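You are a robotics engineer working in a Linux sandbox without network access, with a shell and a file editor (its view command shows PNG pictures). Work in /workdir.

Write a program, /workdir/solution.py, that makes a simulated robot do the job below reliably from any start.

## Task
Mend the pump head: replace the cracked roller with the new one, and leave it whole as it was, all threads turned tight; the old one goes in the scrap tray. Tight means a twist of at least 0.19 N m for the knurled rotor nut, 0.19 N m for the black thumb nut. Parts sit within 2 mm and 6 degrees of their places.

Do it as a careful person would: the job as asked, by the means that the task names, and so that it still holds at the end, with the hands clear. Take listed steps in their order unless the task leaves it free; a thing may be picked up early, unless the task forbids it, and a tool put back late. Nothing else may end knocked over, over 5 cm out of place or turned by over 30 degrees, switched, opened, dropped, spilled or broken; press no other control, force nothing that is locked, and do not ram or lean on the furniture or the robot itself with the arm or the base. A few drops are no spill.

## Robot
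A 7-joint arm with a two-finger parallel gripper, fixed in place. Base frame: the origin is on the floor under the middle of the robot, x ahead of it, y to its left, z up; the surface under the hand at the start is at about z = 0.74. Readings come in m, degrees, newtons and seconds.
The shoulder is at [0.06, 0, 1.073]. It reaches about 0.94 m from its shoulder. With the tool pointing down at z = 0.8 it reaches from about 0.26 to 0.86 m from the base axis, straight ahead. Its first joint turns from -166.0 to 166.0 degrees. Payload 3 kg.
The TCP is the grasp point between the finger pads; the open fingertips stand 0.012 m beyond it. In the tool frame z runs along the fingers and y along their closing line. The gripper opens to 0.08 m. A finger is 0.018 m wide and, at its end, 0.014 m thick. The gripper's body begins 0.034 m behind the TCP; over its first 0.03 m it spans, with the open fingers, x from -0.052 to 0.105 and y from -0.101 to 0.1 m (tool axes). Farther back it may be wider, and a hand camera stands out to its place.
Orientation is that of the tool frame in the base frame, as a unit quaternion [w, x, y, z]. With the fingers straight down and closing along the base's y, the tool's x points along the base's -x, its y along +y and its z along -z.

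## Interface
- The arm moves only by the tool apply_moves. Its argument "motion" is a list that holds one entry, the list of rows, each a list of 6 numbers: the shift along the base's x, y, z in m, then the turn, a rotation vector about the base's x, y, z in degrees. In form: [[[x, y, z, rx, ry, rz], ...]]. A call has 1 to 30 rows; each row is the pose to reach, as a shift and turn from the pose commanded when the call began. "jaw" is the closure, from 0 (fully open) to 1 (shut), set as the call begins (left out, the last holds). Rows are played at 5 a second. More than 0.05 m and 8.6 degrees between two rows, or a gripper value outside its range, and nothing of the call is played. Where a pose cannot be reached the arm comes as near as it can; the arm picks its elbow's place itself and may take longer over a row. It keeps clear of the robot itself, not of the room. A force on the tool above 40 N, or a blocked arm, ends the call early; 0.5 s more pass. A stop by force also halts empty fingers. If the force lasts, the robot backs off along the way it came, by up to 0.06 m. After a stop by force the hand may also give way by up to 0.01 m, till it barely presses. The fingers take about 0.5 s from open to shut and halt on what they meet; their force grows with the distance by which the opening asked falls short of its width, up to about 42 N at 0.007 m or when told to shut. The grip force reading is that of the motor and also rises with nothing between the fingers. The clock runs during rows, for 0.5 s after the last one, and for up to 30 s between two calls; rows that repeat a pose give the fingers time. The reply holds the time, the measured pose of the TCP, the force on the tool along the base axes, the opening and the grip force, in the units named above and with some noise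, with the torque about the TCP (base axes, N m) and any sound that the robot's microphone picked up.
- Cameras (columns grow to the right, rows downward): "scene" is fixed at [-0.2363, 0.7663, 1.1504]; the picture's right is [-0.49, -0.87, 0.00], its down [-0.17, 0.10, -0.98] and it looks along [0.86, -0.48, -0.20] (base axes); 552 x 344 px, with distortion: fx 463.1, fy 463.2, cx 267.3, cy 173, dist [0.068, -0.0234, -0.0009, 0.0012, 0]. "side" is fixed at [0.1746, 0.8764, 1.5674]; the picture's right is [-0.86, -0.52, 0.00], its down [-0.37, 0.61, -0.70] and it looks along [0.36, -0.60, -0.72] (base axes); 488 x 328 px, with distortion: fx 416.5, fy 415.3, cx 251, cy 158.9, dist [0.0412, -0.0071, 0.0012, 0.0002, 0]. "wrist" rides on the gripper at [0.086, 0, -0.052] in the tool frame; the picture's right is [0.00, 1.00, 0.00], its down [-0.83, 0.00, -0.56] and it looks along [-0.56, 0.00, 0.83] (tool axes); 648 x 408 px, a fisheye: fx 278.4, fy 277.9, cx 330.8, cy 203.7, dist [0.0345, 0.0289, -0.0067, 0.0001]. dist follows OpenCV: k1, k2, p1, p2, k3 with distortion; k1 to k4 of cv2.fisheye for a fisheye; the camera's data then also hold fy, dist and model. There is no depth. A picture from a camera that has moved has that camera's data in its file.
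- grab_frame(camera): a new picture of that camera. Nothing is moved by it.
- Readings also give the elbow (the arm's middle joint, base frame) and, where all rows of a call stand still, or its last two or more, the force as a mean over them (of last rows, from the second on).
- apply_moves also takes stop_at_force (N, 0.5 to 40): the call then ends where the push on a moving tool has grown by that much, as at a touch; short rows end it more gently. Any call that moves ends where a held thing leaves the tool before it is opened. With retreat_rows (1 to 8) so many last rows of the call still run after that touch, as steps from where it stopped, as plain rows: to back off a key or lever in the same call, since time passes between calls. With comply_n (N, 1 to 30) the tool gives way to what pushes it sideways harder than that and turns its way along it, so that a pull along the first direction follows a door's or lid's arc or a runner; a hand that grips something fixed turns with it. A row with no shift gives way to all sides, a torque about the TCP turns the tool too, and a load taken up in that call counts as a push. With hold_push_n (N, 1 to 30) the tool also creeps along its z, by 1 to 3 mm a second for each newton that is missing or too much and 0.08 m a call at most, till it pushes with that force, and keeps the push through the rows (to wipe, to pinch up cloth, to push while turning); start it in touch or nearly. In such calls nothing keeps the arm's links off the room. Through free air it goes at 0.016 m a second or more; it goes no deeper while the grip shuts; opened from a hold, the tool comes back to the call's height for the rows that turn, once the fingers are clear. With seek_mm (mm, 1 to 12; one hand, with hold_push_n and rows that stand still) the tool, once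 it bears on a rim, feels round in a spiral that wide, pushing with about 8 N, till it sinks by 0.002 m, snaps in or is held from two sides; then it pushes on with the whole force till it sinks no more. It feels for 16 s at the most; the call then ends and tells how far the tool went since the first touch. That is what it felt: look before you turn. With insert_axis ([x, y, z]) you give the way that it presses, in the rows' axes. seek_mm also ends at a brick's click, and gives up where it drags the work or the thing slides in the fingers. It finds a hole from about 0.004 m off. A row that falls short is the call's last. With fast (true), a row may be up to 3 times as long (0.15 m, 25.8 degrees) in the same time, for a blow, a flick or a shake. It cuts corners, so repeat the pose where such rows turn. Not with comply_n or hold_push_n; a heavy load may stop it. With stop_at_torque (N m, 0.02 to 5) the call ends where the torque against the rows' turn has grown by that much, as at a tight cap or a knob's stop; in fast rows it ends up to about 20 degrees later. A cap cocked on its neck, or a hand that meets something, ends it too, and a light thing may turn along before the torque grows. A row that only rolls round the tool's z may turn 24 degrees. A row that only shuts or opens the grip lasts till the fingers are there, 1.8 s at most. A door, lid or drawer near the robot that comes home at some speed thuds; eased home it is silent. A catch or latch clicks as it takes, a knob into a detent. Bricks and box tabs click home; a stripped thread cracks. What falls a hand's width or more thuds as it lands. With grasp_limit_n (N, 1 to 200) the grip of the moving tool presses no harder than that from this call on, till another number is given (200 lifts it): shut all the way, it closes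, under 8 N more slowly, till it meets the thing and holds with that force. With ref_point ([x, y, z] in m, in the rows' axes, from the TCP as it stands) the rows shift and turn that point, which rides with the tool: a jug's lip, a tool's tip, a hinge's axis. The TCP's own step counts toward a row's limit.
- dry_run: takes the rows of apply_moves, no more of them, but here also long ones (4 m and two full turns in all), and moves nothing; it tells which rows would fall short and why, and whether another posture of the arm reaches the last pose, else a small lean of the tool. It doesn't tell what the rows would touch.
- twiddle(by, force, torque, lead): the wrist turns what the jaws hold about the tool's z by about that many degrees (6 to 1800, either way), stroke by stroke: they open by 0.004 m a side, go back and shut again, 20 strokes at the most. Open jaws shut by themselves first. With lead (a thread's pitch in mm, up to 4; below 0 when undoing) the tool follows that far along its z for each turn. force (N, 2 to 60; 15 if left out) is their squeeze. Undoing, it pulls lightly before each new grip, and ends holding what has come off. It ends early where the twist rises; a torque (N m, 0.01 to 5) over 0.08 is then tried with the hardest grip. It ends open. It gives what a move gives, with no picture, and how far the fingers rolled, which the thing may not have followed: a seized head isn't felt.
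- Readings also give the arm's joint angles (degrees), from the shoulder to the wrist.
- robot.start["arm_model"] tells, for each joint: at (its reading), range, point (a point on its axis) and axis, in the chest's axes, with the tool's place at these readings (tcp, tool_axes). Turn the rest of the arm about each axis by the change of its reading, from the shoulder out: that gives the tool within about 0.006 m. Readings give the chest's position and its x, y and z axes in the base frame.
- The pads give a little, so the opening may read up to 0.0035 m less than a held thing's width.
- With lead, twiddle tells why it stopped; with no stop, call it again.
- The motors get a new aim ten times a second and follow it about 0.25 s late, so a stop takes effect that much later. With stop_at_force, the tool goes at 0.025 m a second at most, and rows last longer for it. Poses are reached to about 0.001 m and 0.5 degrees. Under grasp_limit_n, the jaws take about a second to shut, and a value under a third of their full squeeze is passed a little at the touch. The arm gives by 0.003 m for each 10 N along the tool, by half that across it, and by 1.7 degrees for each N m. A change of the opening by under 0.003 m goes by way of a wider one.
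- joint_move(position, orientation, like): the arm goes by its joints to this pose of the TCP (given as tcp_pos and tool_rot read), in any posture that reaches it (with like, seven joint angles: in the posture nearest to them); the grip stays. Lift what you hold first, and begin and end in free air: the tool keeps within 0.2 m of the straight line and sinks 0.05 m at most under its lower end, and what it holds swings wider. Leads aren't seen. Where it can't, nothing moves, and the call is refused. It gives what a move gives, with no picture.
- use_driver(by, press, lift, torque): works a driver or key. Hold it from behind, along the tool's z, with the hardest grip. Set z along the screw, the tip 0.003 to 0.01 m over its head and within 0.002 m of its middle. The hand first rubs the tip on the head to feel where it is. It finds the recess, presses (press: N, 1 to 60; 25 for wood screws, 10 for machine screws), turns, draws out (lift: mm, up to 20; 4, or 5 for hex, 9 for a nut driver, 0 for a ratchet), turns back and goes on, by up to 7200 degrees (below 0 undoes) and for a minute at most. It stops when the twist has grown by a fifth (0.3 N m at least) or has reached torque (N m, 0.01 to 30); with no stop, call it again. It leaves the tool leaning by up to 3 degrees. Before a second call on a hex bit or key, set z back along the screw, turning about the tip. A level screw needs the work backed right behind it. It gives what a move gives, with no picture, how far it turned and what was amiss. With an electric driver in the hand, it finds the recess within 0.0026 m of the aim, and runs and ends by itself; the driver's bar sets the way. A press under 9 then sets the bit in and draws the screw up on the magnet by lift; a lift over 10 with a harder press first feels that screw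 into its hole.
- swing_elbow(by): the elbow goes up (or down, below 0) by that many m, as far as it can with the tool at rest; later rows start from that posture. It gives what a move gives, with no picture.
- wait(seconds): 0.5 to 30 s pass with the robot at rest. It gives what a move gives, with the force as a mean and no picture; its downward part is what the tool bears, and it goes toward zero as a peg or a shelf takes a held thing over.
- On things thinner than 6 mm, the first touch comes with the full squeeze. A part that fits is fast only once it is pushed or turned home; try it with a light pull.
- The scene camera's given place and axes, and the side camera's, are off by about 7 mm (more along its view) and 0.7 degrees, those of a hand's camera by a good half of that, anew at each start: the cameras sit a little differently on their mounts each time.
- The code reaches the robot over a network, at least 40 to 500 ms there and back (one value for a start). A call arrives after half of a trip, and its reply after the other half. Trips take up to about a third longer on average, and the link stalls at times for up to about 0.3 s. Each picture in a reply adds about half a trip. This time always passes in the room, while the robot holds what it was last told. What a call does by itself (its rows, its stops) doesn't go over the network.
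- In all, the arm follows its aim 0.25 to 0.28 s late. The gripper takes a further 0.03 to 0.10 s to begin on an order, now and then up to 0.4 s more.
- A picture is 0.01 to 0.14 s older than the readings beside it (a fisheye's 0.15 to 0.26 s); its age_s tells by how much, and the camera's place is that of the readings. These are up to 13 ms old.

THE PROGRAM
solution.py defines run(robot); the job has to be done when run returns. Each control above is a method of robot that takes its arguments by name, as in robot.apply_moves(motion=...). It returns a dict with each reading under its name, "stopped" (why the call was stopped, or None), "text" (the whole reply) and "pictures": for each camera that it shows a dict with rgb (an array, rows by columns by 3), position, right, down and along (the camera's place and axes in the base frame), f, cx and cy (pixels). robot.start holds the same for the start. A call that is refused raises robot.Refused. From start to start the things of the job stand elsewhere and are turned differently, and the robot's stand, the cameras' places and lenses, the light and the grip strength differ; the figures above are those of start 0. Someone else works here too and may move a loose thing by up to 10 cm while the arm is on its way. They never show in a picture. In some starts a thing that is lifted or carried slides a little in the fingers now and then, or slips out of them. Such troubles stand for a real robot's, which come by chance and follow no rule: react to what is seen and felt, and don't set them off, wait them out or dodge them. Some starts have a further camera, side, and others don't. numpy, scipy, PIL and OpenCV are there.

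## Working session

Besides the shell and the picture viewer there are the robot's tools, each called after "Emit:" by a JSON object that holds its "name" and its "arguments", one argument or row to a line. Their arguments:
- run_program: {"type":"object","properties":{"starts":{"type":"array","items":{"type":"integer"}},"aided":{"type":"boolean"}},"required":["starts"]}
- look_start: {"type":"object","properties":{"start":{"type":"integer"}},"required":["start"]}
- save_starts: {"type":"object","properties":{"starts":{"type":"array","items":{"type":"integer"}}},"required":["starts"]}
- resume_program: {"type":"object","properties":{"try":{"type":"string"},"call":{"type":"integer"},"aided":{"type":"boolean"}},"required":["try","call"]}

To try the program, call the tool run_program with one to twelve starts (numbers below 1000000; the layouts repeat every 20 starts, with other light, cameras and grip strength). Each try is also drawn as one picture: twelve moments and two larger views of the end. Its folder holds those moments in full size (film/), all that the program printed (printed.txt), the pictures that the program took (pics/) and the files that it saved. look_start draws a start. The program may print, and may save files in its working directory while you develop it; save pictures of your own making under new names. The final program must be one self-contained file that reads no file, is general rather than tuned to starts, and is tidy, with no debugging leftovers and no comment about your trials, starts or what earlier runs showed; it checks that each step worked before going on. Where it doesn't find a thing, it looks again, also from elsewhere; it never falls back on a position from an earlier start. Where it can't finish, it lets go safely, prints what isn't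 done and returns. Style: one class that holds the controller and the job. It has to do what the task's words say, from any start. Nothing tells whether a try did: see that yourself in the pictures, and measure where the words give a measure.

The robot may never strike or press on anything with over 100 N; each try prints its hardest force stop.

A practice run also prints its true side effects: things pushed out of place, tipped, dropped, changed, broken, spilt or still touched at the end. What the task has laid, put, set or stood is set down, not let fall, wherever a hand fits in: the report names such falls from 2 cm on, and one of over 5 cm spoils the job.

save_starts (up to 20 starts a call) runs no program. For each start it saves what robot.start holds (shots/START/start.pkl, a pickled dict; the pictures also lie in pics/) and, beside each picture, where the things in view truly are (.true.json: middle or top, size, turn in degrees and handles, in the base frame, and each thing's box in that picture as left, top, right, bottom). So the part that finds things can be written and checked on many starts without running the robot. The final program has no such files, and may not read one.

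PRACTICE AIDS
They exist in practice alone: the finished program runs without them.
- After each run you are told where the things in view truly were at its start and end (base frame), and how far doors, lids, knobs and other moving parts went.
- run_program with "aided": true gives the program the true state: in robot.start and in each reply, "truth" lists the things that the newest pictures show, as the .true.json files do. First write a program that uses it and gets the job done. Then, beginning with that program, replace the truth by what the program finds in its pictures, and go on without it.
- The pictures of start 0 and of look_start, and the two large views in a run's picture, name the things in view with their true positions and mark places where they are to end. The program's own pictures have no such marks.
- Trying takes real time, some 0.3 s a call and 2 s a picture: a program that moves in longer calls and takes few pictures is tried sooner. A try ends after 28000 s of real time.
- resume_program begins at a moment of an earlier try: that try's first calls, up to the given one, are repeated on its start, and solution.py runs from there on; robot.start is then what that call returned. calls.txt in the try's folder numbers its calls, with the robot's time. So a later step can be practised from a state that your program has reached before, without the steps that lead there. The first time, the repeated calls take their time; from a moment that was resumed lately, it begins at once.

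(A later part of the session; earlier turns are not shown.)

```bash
            past_pad = abs(a) - view["gap"] / 200
            seen &= (b < 0.55) & ((b < 0.26) | (past_pad < -0.04) | (past_pad > b - 0.08))
        return np.stack([column, row], -1), seen

    def sample(self, view, image, points):
        pixels, seen = self.project(view, points)
        values = cv2.remap(image, pixels.astype(np.float32), None, cv2.INTER_LINEAR)
        values[~seen] = np.nan
        return values

    def grid(self, pose, half, step):
        u, v = np.meshgrid(*[step * np.arange(-half, half + 1)] * 2)
        return self.place(pose, np.stack([u, v, 0 * u], -1))

    def match(self, view, marks, channel, floor, centre, reach, step, yaws=(0,)):
        """Correlate marks with the picture for each foot place round centre: scores and their poses."""
        half, pad = int(reach / step), int(np.hypot(marks[:, 0], marks[:, 1]).max() / step) + 1
        grid = self.grid([*centre[:3], 0], half + pad, step)
        image = cv2.GaussianBlur((view["log"] @ channel).astype(np.float32), (0, 0), 0.7)
        layers = {h: self.sample(view, image, grid + h * self.UP) for h in set(marks[:, 2])}
        wanted = ((marks[:, 3] - marks[:, 3].mean()) / marks[:, 3].std() / len(marks)).astype(np.float32)
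        size = 2 * half + 1
        best, best_yaw = np.zeros((size, size)), np.zeros((size, size))
        for yaw in yaws:
            shifts = pad + np.round(self.place([0, 0, 0, yaw], marks[:, :3]) / step).astype(int)
            stack = np.stack([layers[h][j:j + size, i:i + size] for (i, j, _), h in zip(shifts, marks[:, 2])])
            seen = np.isfinite(stack)
            stack[~seen] = 0
            count = seen.sum(0, dtype=np.float32) + 1e-6
            stack = (stack - stack.sum(0) / count) * seen
            score = np.tensordot(wanted, stack, 1) / np.sqrt((stack ** 2).sum(0) / count + floor ** 2)
            better = score > best
            best[better], best_yaw[better] = score[better], yaw
        return best, np.dstack([grid[pad:-pad, pad:-pad], best_yaw])

    @staticmethod
    def peaks(scores, poses, least, apart=30, most=12):
        """The best poses that score at least so much, best first."""
        scores, found = scores.copy(), []
        while scores.max() >= least and len(found) < most:
            pose = poses[np.unravel_index(scores.argmax(), scores.shape)]
            scores[np.linalg.norm(poses[..., :2] - pose[:2], axis=-1) < apart] = 0
            found.append(pose.copy())
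        return found

    def edges(self, view, outline, channel, pose, reach):
        """The picture's edges within reach pixels of an outline, and how much of the outline is in view."""
        normals = self.place([0, 0, 0, pose[3]], outline[:, 2:5] * [1, 1, 0])
        points = self.place(pose, outline[:, [0, 1, 5]])
        facing = ((self.camera(view)[0] - points) * normals).sum(1) > 0
        heights = np.where(facing, outline[:, 4], outline[:, 5])
        points[:, 2] = pose[2] + heights
        pixels, seen = self.project(view, points)
        tangent = self.project(view, points + 0.1 * np.cross(self.UP, normals))[0] - pixels
        across = tangent[:, ::-1] * [1, -1] / np.linalg.norm(tangent, axis=1)[:, None]
        across *= np.sign(((self.project(view, points + 0.1 * normals)[0] - pixels) * across).sum(1))[:, None]
        steps = np.arange(-reach - 3, reach + 3.1, 0.25)
        probes = (pixels[:, None] + steps[:, None] * across[:, None]).astype(np.float32)
        profile = cv2.remap(view["rgb"], probes, None, cv2.INTER_CUBIC, borderMode=cv2.BORDER_REPLICATE)
        drop = -4 * ndimage.gaussian_filter1d(profile, 2.8, axis=1, order=1)[:, 12:-12]
        drop = np.linalg.norm(drop, axis=2) / 1.7 if channel is None else drop @ channel
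        peak = drop.argmax(1)
        found = seen & (drop.max(1) > 1.5) & (peak > 0) & (peak < drop.shape[1] - 1)
        return np.c_[outline[:, :4], heights, pixels + steps[12 + peak, None] * across, across][found], seen.sum()

    def fit(self, views, model, pose, free, reaches=(6, 4, 2, 2), calibrate=False):
        """Fit outlines to edges by the free entries of pose, and by the camera's mount when calibrating.

        Gives the pose and the share of the outlines that lies on edges.
        """
        state = np.r_[pose, 0.0, self.mount]
        free = [*free, 4, *(range(5, 11) if calibrate else ())]

        def misfit(values):
            state[free] = values
            self.mount = state[5:].copy()
            gaps = []
            for view, e, _ in seen:
                points = self.place(state, np.c_[e[:, :2] + state[4] * e[:, 2:4], e[:, 4]])
                gaps.append(((self.project(view, points)[0] - e[:, 5:7]) * e[:, 7:]).sum(1))
            return np.concatenate([*gaps, 0.05 * (values - start), 3 * state[4:5]])

        for reach in reaches:
            seen = [(view, *self.edges(view, *piece, state[:4], reach)) for view in views for piece in model]
            start = state[free]
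            gaps = misfit(least_squares(misfit, start, loss="cauchy", f_scale=reach / 5).x)[:-len(free) - 1]
        return state[:4], (abs(gaps) < 0.8).sum() / max(sum(count for *_, count in seen), 20)

    def bare_table(self, view, pose):
        """Which cells of a 2 mm grid round pose belong to the largest plain stretch of table."""
        grid = self.grid(pose, 170, 2)
        flat = self.sample(view, cv2.GaussianBlur(view["log"], (0, 0), 0.8), grid)
        flat = np.dstack([0.55 * flat @ self.LIGHT, flat @ self.RED, flat @ self.BLUE])
        slope = np.hypot(*(ndimage.gaussian_filter(flat, (0.8, 0.8, 0), order=order, truncate=2.5)
                           for order in ((1, 0, 0), (0, 1, 0))))
        patches, _ = ndimage.label(ndimage.binary_opening(slope.max(2) < 0.02, iterations=2))
        return patches == np.bincount(patches.ravel(), minlength=2)[1:].argmax() + 1, grid

    # ---------------------------------------------------------------- moving

    def read(self, reply):
        """Take in the readings. Raises InterruptedError if the held part has left the fingers."""
        self.reply = reply
        self.tcp = 1000 * np.array(reply["tcp_pos"], float)
        self.rot = Rotation.from_quat(np.roll(reply["tool_rot"], -1))
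        self.gap = 1000 * reply["grip_width"]
        self.roll = reply["joint angles"][6]
        if self.held and self.gap < self.held.width - 6:
            part, self.held = self.held, None
            part.pose = np.r_[self.tcp[:2], self.pump[2:]]
            self.aim, self.aim_rot = self.tcp, self.rot
            raise InterruptedError(f"the {part.name} slipped out of the fingers")

    def play(self, rows, opening=None, **options):
        """Play rows and keep track of the commanded pose. Gives the reason of a stop, or None."""
        rows = np.array(rows, float)
        if opening is not None:
            options["jaw"] = 1 - opening / 80
        self.read(self.robot.apply_moves(motion=[(rows * [1e-3, 1e-3, 1e-3, 1, 1, 1]).tolist()], **options))
        lag = (Rotation.from_rotvec(rows[-1, 3:], degrees=True) * self.aim_rot * self.rot.inv()).as_rotvec(degrees=True)
        short = self.aim + rows[-1, :3] - self.tcp
        if self.reply["stopped"]:
            lag, short = lag * (abs(lag) < 0.5), short * (abs(short) < 1)
        self.aim = self.tcp + np.clip(short, -1, 1)
        self.aim_rot = Rotation.from_rotvec(np.clip(lag, -0.4, 0.4), degrees=True) * self.rot
        return self.reply["stopped"]

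    @staticmethod
    def attitude(yaw, lean=0, side=0):
        """The tool pointing down with its camera toward yaw, leant about its y and x axes."""
        return Rotation.from_euler("ZXYX"[:2], [yaw, 180], degrees=True) * Rotation.from_euler("yx", [lean, side], degrees=True)

    def split(self, rot):
        """An attitude as the yaw of the upright tool and a tilt about a level axis."""
        axis = rot.apply(self.UP)
        tilt = np.cross(axis, self.UP)
        tilt *= np.degrees(np.arccos(np.clip(-axis[2], -1, 1))) / max(np.linalg.norm(tilt), 1e-9)
        x, y, _ = (Rotation.from_rotvec(-tilt, degrees=True) * rot).apply([1, 0, 0])
        return np.degrees(np.arctan2(y, x)), tilt

    def homeward(self, point):
        """The yaw from point toward the shoulder; the wrist's roll is zero at that yaw."""
        x, y = self.shoulder[:2] - point[:2]
        return np.degrees(np.arctan2(y, x))

    def go(self, point, rot=None, step=35, **options):
        """Move in a straight line, turning the way that keeps the wrist within its range."""
        start = self.aim
        yaw, tilt = self.split(self.aim_rot)
        yaw = self.nearest(yaw, self.homeward(start) - self.roll)
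        turn, tip = 0, np.zeros(3)
        if rot is not None:
            home = self.nearest(self.homeward(point), self.homeward(start))
            turn = self.nearest(self.split(rot)[0], home - np.mean(self.ROLL_RANGE)) - yaw
            tip = self.split(rot)[1] - tilt
        count = int(max(np.linalg.norm(point - start) / step, np.hypot(turn, np.linalg.norm(tip)) / 8)) + 1
        shares = np.r_[np.arange(1, count + 1) / count, 1]
        for batch in np.array_split(shares, len(shares) // (21 if abs(turn) > 160 else 30) + 1):
            rows = []
            for s in batch:
                goal = Rotation.from_rotvec(tilt + s * tip, degrees=True) * self.attitude(yaw + s * turn)
                rows.append(np.r_[start + s * (point - start) - self.aim,
                                  (goal * self.aim_rot.inv()).as_rotvec(degrees=True)])
            stop = self.play(rows, **options)
            if stop:
                return stop
        return None

    def lower(self, z, step=5, force=4):
        """Go straight to height z, or till something is touched. Gives the reason of a stop, or None."""
        return self.go(np.r_[self.aim[:2], z], step=step, stop_at_force=force)

    def rise(self):
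        """Go straight up to the carrying height."""
        height = (self.TABLE if self.pump is None else self.pump[2]) + self.CARRY
        if self.tcp[2] < height - 5:
            self.go(np.r_[self.aim[:2], height], step=15)

    def travel(self, point, rot, height=CARRY, **options):
        """Go over everything to a height above point, or as near as the arm reaches."""
        self.rise()
        goal = np.r_[point[:2], self.pump[2] + height]
        wrist = goal - 207 * rot.apply(self.UP) - self.shoulder
        excess = np.hypot(*wrist[:2]) - np.sqrt((self.STRETCH + 25) ** 2 - wrist[2] ** 2)
        goal[:2] -= max(excess, 0) * wrist[:2] / np.hypot(*wrist[:2])
        if self.go(goal, rot, step=25 if self.held else 35, **options):
            raise RuntimeError("the arm was stopped on its way: " + self.reply["stopped"])

    def view_from(self, u, v, height=CARRY):
        """A picture from above a place in the pump's frame, with the camera on the robot's side."""
        self.travel(self.place(self.pump, [u, v, 0]), self.attitude(self.pump[3] - 90), height)
        return self.look()

    def align(self, point, tolerance=0.45):
        """Come closer to point, in x and y, than the motors' dead band, by stepping aside and back."""
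        for attempt in range(7):
            error = point[:2] - self.tcp[:2]
            if np.hypot(*error) < tolerance:
                return
            wrong = abs(error) > 0.6 * tolerance
            shift = np.r_[error * wrong * (0.8 if attempt == 0 or np.hypot(*error) > 1 else 0.4), 0, 0, 0, 0]
            aside = np.r_[wrong * (1.3 + 0.37 * (attempt % 3)) * (-1) ** attempt, 0, 0, 0, 0]
            if self.play([shift + aside, shift, shift], stop_at_force=5):
                return

    def turn_wrist(self, roll, pace=23.5, **options):
        """Roll the tool till the last joint stands at roll, after one still row for the fingers."""
        turn = np.clip(self.roll - roll, -28 * pace, 28 * pace)
        count = int(abs(turn) / pace) + 1
        return self.play([[0, 0, 0, 0, 0, turn * i / count] for i in range(count + 1)], **options)

    def set_jaws(self, opening):
        self.play([[0] * 6] * 2, opening)

    # ---------------------------------------------------------------- planning

    def on_pump(self, seat):
        return np.r_[self.place(self.pump, seat[:3]), self.pump[3] + seat[3]]

    def obstacles(self, part):
        points = [self.place(self.pump, self.pump_solid)]
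        points += [self.place(pose, self.leaflet_solid) for pose in self.leaflets]
        if self.tray is not None:
            points.append(self.place(self.tray, self.tray_solid))
        for other in self.parts:
            if other is not part and other.pose is not None:
                radius = 34 if other is self.plate else other.width / 2
                points.append(self.place(other.pose, self.ring(0, 0, radius, 0, other.top, 12)[:, [0, 1, 5]]))
        return np.vstack(points)

    def stance(self, part, point, yaws, leans=(0,), shunned=(), extra=np.zeros((0, 3))):
        """The yaw and lean with which the hand comes down on point with the most room and least effort."""
        half = part.width / 2 + 5
        # Boxes of the hand in the tool's frame: x from, x to, |y| from, |y| to, z up to.
        hand = np.array([(-9, 9, half, half + 14, 12), (-9, 9, half, half + 32, -12), (-30, 30, -1, 102, -34),
                         (-52, 0, -1, 20, -34), (67, 105, -1, 17, -34), (0, 67, -1, 10, -72), (-50, 50, -1, 50, -100)])
        points = np.vstack([self.obstacles(part), extra]) - point
        points = points[np.hypot(points[:, 0], points[:, 1]) < 220]
        points = np.vstack([points - drop * self.UP for drop in (0, 30, 60, 100)] + [[0, 0, -999]])

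        def cost(choice):
            yaw, lean = choice
            rot = self.attitude(yaw, lean)
            x, y, z = rot.inv().apply(points).T[..., None]
            room = np.max([hand[:, 0] - x, x - hand[:, 1], hand[:, 2] - abs(y), abs(y) - hand[:, 3],
                           z - hand[:, 4]], axis=0).min()
            stretch = np.linalg.norm(point - 207 * rot.apply(self.UP) - self.shoulder)
            roll = self.nearest(self.homeward(point) - yaw, np.mean(self.ROLL_RANGE))
            return (10 * max(12 - room, 0) + 3 * max(stretch - self.STRETCH, 0) + (40 + abs(lean)) * (lean != 0)
                    + 0.1 * abs(self.nearest(yaw - self.pump[3] + 90, 0))
                    + 1000 * (not self.ROLL_RANGE[0] < roll < self.ROLL_RANGE[1])
                    + sum(60 for bad in shunned if abs(self.nearest(yaw - bad, 0, 180)) < 25))

        return min(((yaw, lean) for yaw in yaws for lean in leans), key=cost)

    def free_spot(self, part):
        """A pose on the bare table in front of the pump with room for the part and the fingers."""
        for u in (part.spot[0] / 2, -200, 200):
            centre = self.on_pump([u, -220, 0, 0])
            bare, grid = self.bare_table(self.view_from(u, -225), centre)
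            fits = ndimage.minimum_filter(bare, (part.room[1], part.room[0]), mode="constant")
            where = self.local(self.pump, grid)
            fits &= (where[..., 1] < -165) & (np.linalg.norm(grid[..., :2] - self.shoulder[:2], axis=-1) > 310)
            for other in self.parts:
                if other is not part and other.pose is not None:
                    apart = abs(where - self.local(self.pump, other.pose[:3]))[..., :2]
                    fits &= (apart > np.add(part.room, other.room) - 22).any(-1)
            if fits.any():
                return np.r_[grid[fits][np.linalg.norm(where[fits][:, :2] - part.spot, axis=1).argmin()], self.pump[3]]
        raise RuntimeError(f"there is no free place for the {part.name}")

    # ---------------------------------------------------------------- finding

    def find_pump(self):
        """Find the pump roughly in whatever pictures there are, then closely from above."""
        foot = np.r_[self.shoulder[:2], self.TABLE]
        views = [self.prepare(*item) for item in self.robot.start["pictures"].items()]
        bearing = self.homeward(self.tcp) + 180
        for swing in (0, -45, 45, -90, 90, None):
            maps = [self.match(view, self.pump_marks, self.LIGHT, 0.1, foot, 880, 6, range(0, 360, 10))
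                    for view in views]
            poses = maps[0][1]
            votes = sum(np.maximum(ndimage.maximum_filter(scores, 9) - 0.5, 0) for scores, _ in maps)
            votes = ndimage.uniform_filter(votes, 5) * (abs(np.linalg.norm(poses[..., :3] - foot, axis=-1) - 620) < 260)
            for guess in self.peaks(votes, poses, 0.2, apart=150, most=2):
                rot = self.attitude(self.homeward(guess))
                self.go(guess[:3] + self.HIGH * self.UP + rot.apply([40, 0, 0]), rot, opening=36)
                found = self.peaks(*self.match(self.look(), self.pump_marks, self.LIGHT, 0.1, guess, 150, 2,
                                               range(0, 360, 4)), 0.75)
                if found and self.calibrate(found[0]):
                    return
            if swing is not None:
                self.go(self.place([*foot, bearing + swing], [340, 0, 420]), self.attitude(bearing + swing + 180))
                views = [self.look()]
        raise RuntimeError("the pump was not found")

    def calibrate(self, guess):
        """Measure the pump's pose and the hand camera's mount together, from several sides."""
        self.pump = guess
        views = [self.view_from(0, -20, self.HIGH)]
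        for u, v, height, yaw, side in ((0, 0, 215, -90, 0), (-28, 20, 238, -90, 20), (28, 20, 238, -90, -20),
                                        (10, 6, 260, -150, 0), (-10, 6, 260, -30, 0), (0, 25, 235, -90, 0)):
            self.travel(self.place(guess, [u, v, 0]), self.attitude(guess[3] + yaw, side=side), height)
            views.append(self.look())
        pose, _ = self.fit(views[:1], self.heads_outline, guess, (0, 1, 3), (8, 5, 3))
        pose, _ = self.fit(views, self.heads_outline, pose, (0, 1, 3), (16, 12, 8, 5), calibrate=True)
        pose, quality = self.fit(views, self.heads_outline + self.body_outline, pose, (0, 1, 2, 3), (4, 3, 2, 2),
                                 calibrate=True)
        self.pump = pose if quality > 0.6 else None
        if self.pump is None:
            self.mount = np.zeros(6)
        return self.pump is not None

    def track_pump(self):
        """Check that the pump still stands where it stood, and follow it if not. Gives the picture."""
        for height in (self.CARRY, self.CARRY, self.HIGH, self.CARRY):
            view = self.view_from(0, 0, height)
            pose, quality = self.fit([view], self.body_outline, self.pump, (0, 1, 3), (4, 3, 2))
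            if quality > 0.55 and height == self.CARRY:
                if np.hypot(*(pose - self.pump)[:2]) > 0.5 or abs(pose[3] - self.pump[3]) > 0.4:
                    self.pump = pose
                return view
            found = self.peaks(*self.match(view, self.body_marks, self.LIGHT, 0.1, self.pump, 130, 2,
                                           self.pump[3] + np.arange(-45, 46, 3)), 0.7)
            if found:
                self.pump = self.fit([view], self.body_outline, found[0], (0, 1, 3), (8, 5, 3, 2))[0]
        raise RuntimeError("the pump is no longer to be seen")

    def find_leaflets(self):
        """The standing leaflets, which the hand has to keep clear of."""
        maps = [self.match(self.view_from(u, -20, self.HIGH), self.leaflet_marks, self.LIGHT, 0.05,
                           self.place(self.pump, [-200, 150, 0]), 520, 4, self.pump[3] + np.arange(-35, 36, 2.5))
                for u in (-200, 0)]
        first = maps[0][0] > maps[1][0]
        self.leaflets = self.peaks(np.maximum(maps[0][0], maps[1][0]),
                                   np.where(first[..., None], maps[0][1], maps[1][1]), 0.6, apart=400, most=2)

    def find_tray(self):
        """Find the scrap tray by its label and confirm it from straight above."""
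        def label(view, centre, reach):
            return self.peaks(*self.match(view, self.label_marks, self.YELLOW, 0.15, centre, reach, 3,
                                          range(0, 180, 10)), 0.78)

        def guesses():
            if self.tray is not None:
                yield self.tray
            for u, v in self.WIDE_VIEWS[2:] + self.WIDE_VIEWS[:2]:
                yield from label(self.view_from(u, v, self.HIGH), self.pump, 480)

        for guess in guesses():
            found = label(self.view_from(*self.local(self.pump, guess[:3])[:2]), guess, 130)
            if found:
                self.tray = found[0]
                return
        raise RuntimeError("the scrap tray was not found")

    def candidates(self, view, part, centre, reach):
        """Poses on the table round centre at which the picture looks like the part, best first."""
        yaws = self.pump[3] + np.arange(0, part.period, 5) if part.period else (0,)
        step = 3 if part.period else 1.5
        found = self.peaks(*self.match(view, part.marks, part.channel, part.floor, [*centre[:2], self.pump[2]],
                                       reach, step, yaws), 0.68)
        taken = [other.pose for other in self.parts if other is not part and other.pose is not None]
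        return [pose for pose in found
                if (abs(self.local(self.pump, pose[:3])[:2]) > (95, 80)).any()
                and np.hypot(*(pose - self.pump)[:2]) < 480
                and np.hypot(*(pose[:2] - self.shoulder[:2])) < self.STRETCH + 110
                and all((abs(self.local(sheet, pose[:3])[:2] - (0, 300)) > (215, 305)).any() for sheet in self.leaflets)
                and all(np.hypot(*(pose - other)[:2]) > 15 for other in taken)]

    def sightings(self, part):
        """Poses at which the part is seen from close above, each with its picture.

        The place where it was last known comes first, then whatever wide views of the table suggest.
        """
        def guesses():
            if part.pose is not None:
                yield part.pose, 40
                yield part.pose, 150
            for u, v in self.WIDE_VIEWS:
                for pose in self.candidates(self.view_from(u, v, self.HIGH), part, self.pump, 480)[:2]:
                    yield pose, 40

        for guess, reach in guesses():
            view = self.view_from(*self.local(self.pump, guess[:3])[:2])
            for pose in self.candidates(view, part, guess, reach)[:3]:
                pose, quality = self.fit([view], part.outline, pose, (0, 1, 3) if part.period else (0, 1), (4, 3, 2))
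                if quality > 0.5:
                    yield pose, view

    def find_rotor_angle(self):
        """The angle of the rotor, from the arms of its plate; it places the plate's seat."""
        for v in (0, 25, -20):
            view = self.view_from(0, v)
            found = self.peaks(*self.match(view, self.plate.marks, self.RED, 0.15, self.on_pump(self.plate.seat), 4,
                                           1, self.pump[3] + np.arange(0, 120, 3)), 0.6)
            if found:
                pose, quality = self.fit([view], self.plate.outline[:1],
                                         np.r_[self.on_pump(self.plate.seat)[:3], found[0][3]], (0, 1, 3), (4, 3, 2))
                if quality > 0.45:
                    self.plate.seat[3] = pose[3] - self.pump[3]
                    return
        raise RuntimeError("the rotor plate was not recognised")

    def find_cracked_roller(self):
        """The seat of the cracked roller: it is discoloured, the sound ones are pale."""
        pins = [self.place([0, 0, 0, self.plate.seat[3] + turn], [self.PIN_CIRCLE, 0, 0]) for turn in (0, 120, 240)]
        face = self.ring(0, 0, 7, 0, 104, 24)[:, [0, 1, 5]]
        for v in (25, 0, -20):
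            view = self.view_from(0, v)
            points = self.place(self.pump, [pin + face for pin in pins])
            tint = np.nanmedian(self.sample(view, view["log"], points) @ self.YELLOW, axis=1)
            order = np.argsort(tint)
            if tint[order[2]] - tint[order[1]] > 0.25:
                self.old_roller.seat[:2] = self.new_roller.seat[:2] = pins[order[2]][:2]
                rim = self.ring(0, 0, 11, 0, 104, 16)[:, [0, 1, 5]]
                self.pump_solid = np.vstack([self.pump_solid, pins[order[0]] + rim, pins[order[1]] + rim])
                return
        raise RuntimeError("no roller looks cracked")

    # ---------------------------------------------------------------- handling

    def shut_on(self, part):
        """Close the fingers and tell whether they met something as wide as the part."""
        self.set_jaws(0)
        if -3.8 < self.gap - part.width < 1:
            return True
        self.set_jaws(part.width + 10)
        return False

    def hold(self, part, pose, lean=0):
        """Note how the part at pose sits between the fingers, which have centred it."""
        yaw = self.split(self.rot)[0]
        part.offset = self.rot.inv().apply(pose[:3] - self.tcp) * [1, 0, 1]
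        part.twist = yaw - pose[3] if part.period else None
        part.lean, part.pose, self.held = lean, None, part

    def tool_for(self, part, pose, yaw):
        """The TCP and attitude that put the held part's foot at pose."""
        rot = self.attitude(yaw, part.lean)
        return pose[:3] - rot.apply(part.offset), rot

    def release(self):
        part, self.held = self.held, None
        self.set_jaws(part.width + 10)

    def reach_down(self, part, point, rot):
        """Lower the open fingers round a part till the TCP is at point. False if they land on something."""
        self.travel(point, rot, opening=part.width + 10)
        above = point[2] + part.top - part.grip + self.FINGERTIP + 4
        if self.go(np.r_[point[:2], above], step=5, stop_at_force=4):
            return False
        self.align(point, 0.8)
        self.lower(point[2], step=3)
        return self.tcp[2] < point[2] + 2

    def seat_yaw(self, part):
        """The tool's yaw for working at the part's seat."""
        pose = self.on_pump(part.seat)
        if part.seat[2] + part.grip + 34 > self.STUD_TOP - 2:
            return self.pump[3] - 90
        return self.stance(part, pose[:3] + part.grip * self.UP, self.pump[3] + np.arange(0, 360, 15))[0]

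    def feel(self, part):
        """Press lightly on the part at its seat: how far its top stands too high, or None if it is missing."""
        pose = self.on_pump(part.seat)
        touch = pose[2] + part.top + self.FINGERTIP
        if np.hypot(*(self.tcp - pose[:3])[:2]) > 4:
            self.travel(pose, self.attitude(self.seat_yaw(part)))
        clear = max(self.tcp[2] + part.top - part.grip, self.pump[2] + part.entry) + self.FINGERTIP + 5
        self.go(np.r_[self.aim[:2], min(clear, self.pump[2] + self.CARRY)], step=10)
        self.go(np.r_[pose[:2], self.aim[2]], opening=12 if part is self.plate else 10)
        self.align(pose, 0.8)
        felt = self.lower(touch + 3, step=4, force=5) or self.lower(touch - 4, step=1.5, force=4)
        excess = self.tcp[2] - touch
        self.rise()
        return excess if felt else None

    def take_off(self, part, raised=0):
        """Grip the part at its seat, or so much above, undo it if it is a nut, and lift it off its pin."""
        self.track_pump()
        pose = self.on_pump(part.seat) + [0, 0, raised, 0]
        point = np.r_[pose[:2], max(pose[2] + part.grip, self.pump[2] + part.wrist_floor)]
        if not (self.reach_down(part, point, self.attitude(self.seat_yaw(part))) and self.shut_on(part)):
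            return False
        if part.thread:
            pose[2] = self.unscrew(part, pose)
        self.hold(part, pose)
        top = self.tcp[2] + self.pump[2] + part.entry - pose[2] + 5
        for force in (10, 15, 20):
            if not self.lower(top, step=3, force=force):
                return True
        self.release()
        return False

    def unscrew(self, part, pose):
        """Turn the gripped nut off stroke by stroke. Gives the height of its foot once it is free."""
        seat, turns = self.on_pump(part.seat)[2], pose[2] - self.on_pump(part.seat)[2]
        for _ in range(16):
            before = self.roll
            self.turn_wrist(self.ROLL_RANGE[0], opening=0)
            turns += (before - self.roll) / 360
            height = seat + min(turns, 6.5)
            if turns > 5.5:
                start = self.tcp[2]
                if not self.lower(start + 6, step=2, force=6) and self.gap > part.width - 4:
                    return height + self.tcp[2] - start
            self.turn_wrist(self.ROLL_RANGE[1], opening=part.width + 9)
            self.go(np.r_[pose[:2], max(height + part.grip - 1, self.pump[2] + part.wrist_floor)])
        raise RuntimeError(f"the {part.name} does not come off")

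    def screw_on(self, part):
        """Run the nut down its thread and tighten it. False if it never met its seat."""
        seat, turns = self.on_pump(part.seat), 0
        for stroke in range(14):
            before = self.roll
            push = dict(hold_push_n=4) if stroke < 2 or stroke % 3 == 2 and turns > 7 else {}
            stop = self.turn_wrist(self.ROLL_RANGE[1], 23.5 if turns < 4.6 else 12, opening=0, stop_at_torque=0.15, **push)
            turns += (self.roll - before) / 360
            if not -3.8 < self.gap - part.width < 1:
                return False
            if stop and self.tighten(part):
                return True
            self.held = None
            self.turn_wrist(self.ROLL_RANGE[0], opening=part.width + 9)
            height = seat[2] + max(6.5 - turns, 0) + part.grip - 1
            self.go(np.r_[seat[:2], max(height, self.pump[2] + part.wrist_floor)])
        return False

    def twist(self, readings=3):
        """The mean torque with which the hand turns clockwise."""
        total = 0
        for _ in range(readings):
            self.read(self.robot.wait(seconds=0.5))
            total += self.reply["moment"][2]
        return total / readings

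    def tighten(self, part):
        """Turn on in small steps till the torque is reached. False if the wrist runs out of travel first."""
        while self.roll < self.ROLL_RANGE[1] + 8:
            missing = self.TIGHT - self.reply["moment"][2]
            if missing < 0.03:
                missing = self.TIGHT - self.twist()
                if missing < 0:
                    return True
            turn = np.clip(missing / 0.025, 2, 8)
            self.play([[0, 0, 0, 0, 0, -turn]] * 2)
        return False

    def put_down(self, pose, yaw):
        """Set the held part down at pose. False, and still holding it, if it lands on something else."""
        part = self.held
        point, rot = self.tool_for(part, pose, yaw)
        self.travel(point, rot)
        touched = self.go(point + 14 * self.UP, step=5, stop_at_force=4) or self.lower(point[2] - 9, step=2.5, force=3)
        if not touched or self.tcp[2] > point[2] + 10:
            self.rise()
            return False
        self.release()
        part.pose = pose
        self.rise()
        return True

    def park(self, spot=None):
        """Set the held part down on the bare table."""
        part = self.held
        for _ in range(4):
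            spot = self.free_spot(part) if spot is None else spot
            yaw = self.pump[3] - 90
            if self.put_down(np.r_[spot[:3], yaw - (part.twist or 0)], yaw):
                return
            spot, part.spot = None, (part.spot[0] + 70, part.spot[1])
        raise RuntimeError(f"the {part.name} could not be set down")

    def pick_up(self, part):
        """Find the part on the table and take it, upright in the hand."""
        shunned = []
        for _ in range(8):
            for pose, view in self.sightings(part):
                if part.period:
                    yaws = pose[3] + self.seat_yaw(part) - self.on_pump(part.seat)[3] + np.arange(0, 360, part.period)
                else:
                    yaws = self.pump[3] + np.arange(0, 360, 15)
                yaw, lean = self.stance(part, pose[:3] + part.grip * self.UP, yaws, (0, -8, -15, 10, 20, 30), shunned)
                rot = self.attitude(yaw, lean)
                self.travel(pose, rot, opening=part.width + 10)
                self.go(pose[:3] + (part.grip + 55) * self.UP, step=5, stop_at_force=4)
                pose, quality = self.fit([view, self.look()], part.outline, pose,
                                         (0, 1, 2, 3) if part.period else (0, 1, 2))
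                if quality > 0.5 and -3 < pose[2] - self.pump[2] < 8:
                    break
            else:
                raise RuntimeError(f"the {part.name} was not found")
            part.pose = pose
            point = pose[:3] + (part.grip + abs(lean) / 10) * self.UP
            self.go(np.r_[point[:2], self.aim[2]], self.attitude(yaw + self.drift(part, pose, yaws), lean))
            if self.descend_on(part, point) and self.shut_on(part):
                self.hold(part, pose, lean)
                self.rise()
                if not lean:
                    return
                self.park()
            else:
                shunned.append(yaw)
                self.rise()
        raise RuntimeError(f"the {part.name} could not be picked up")
EOF
```

```text
(no output)
```

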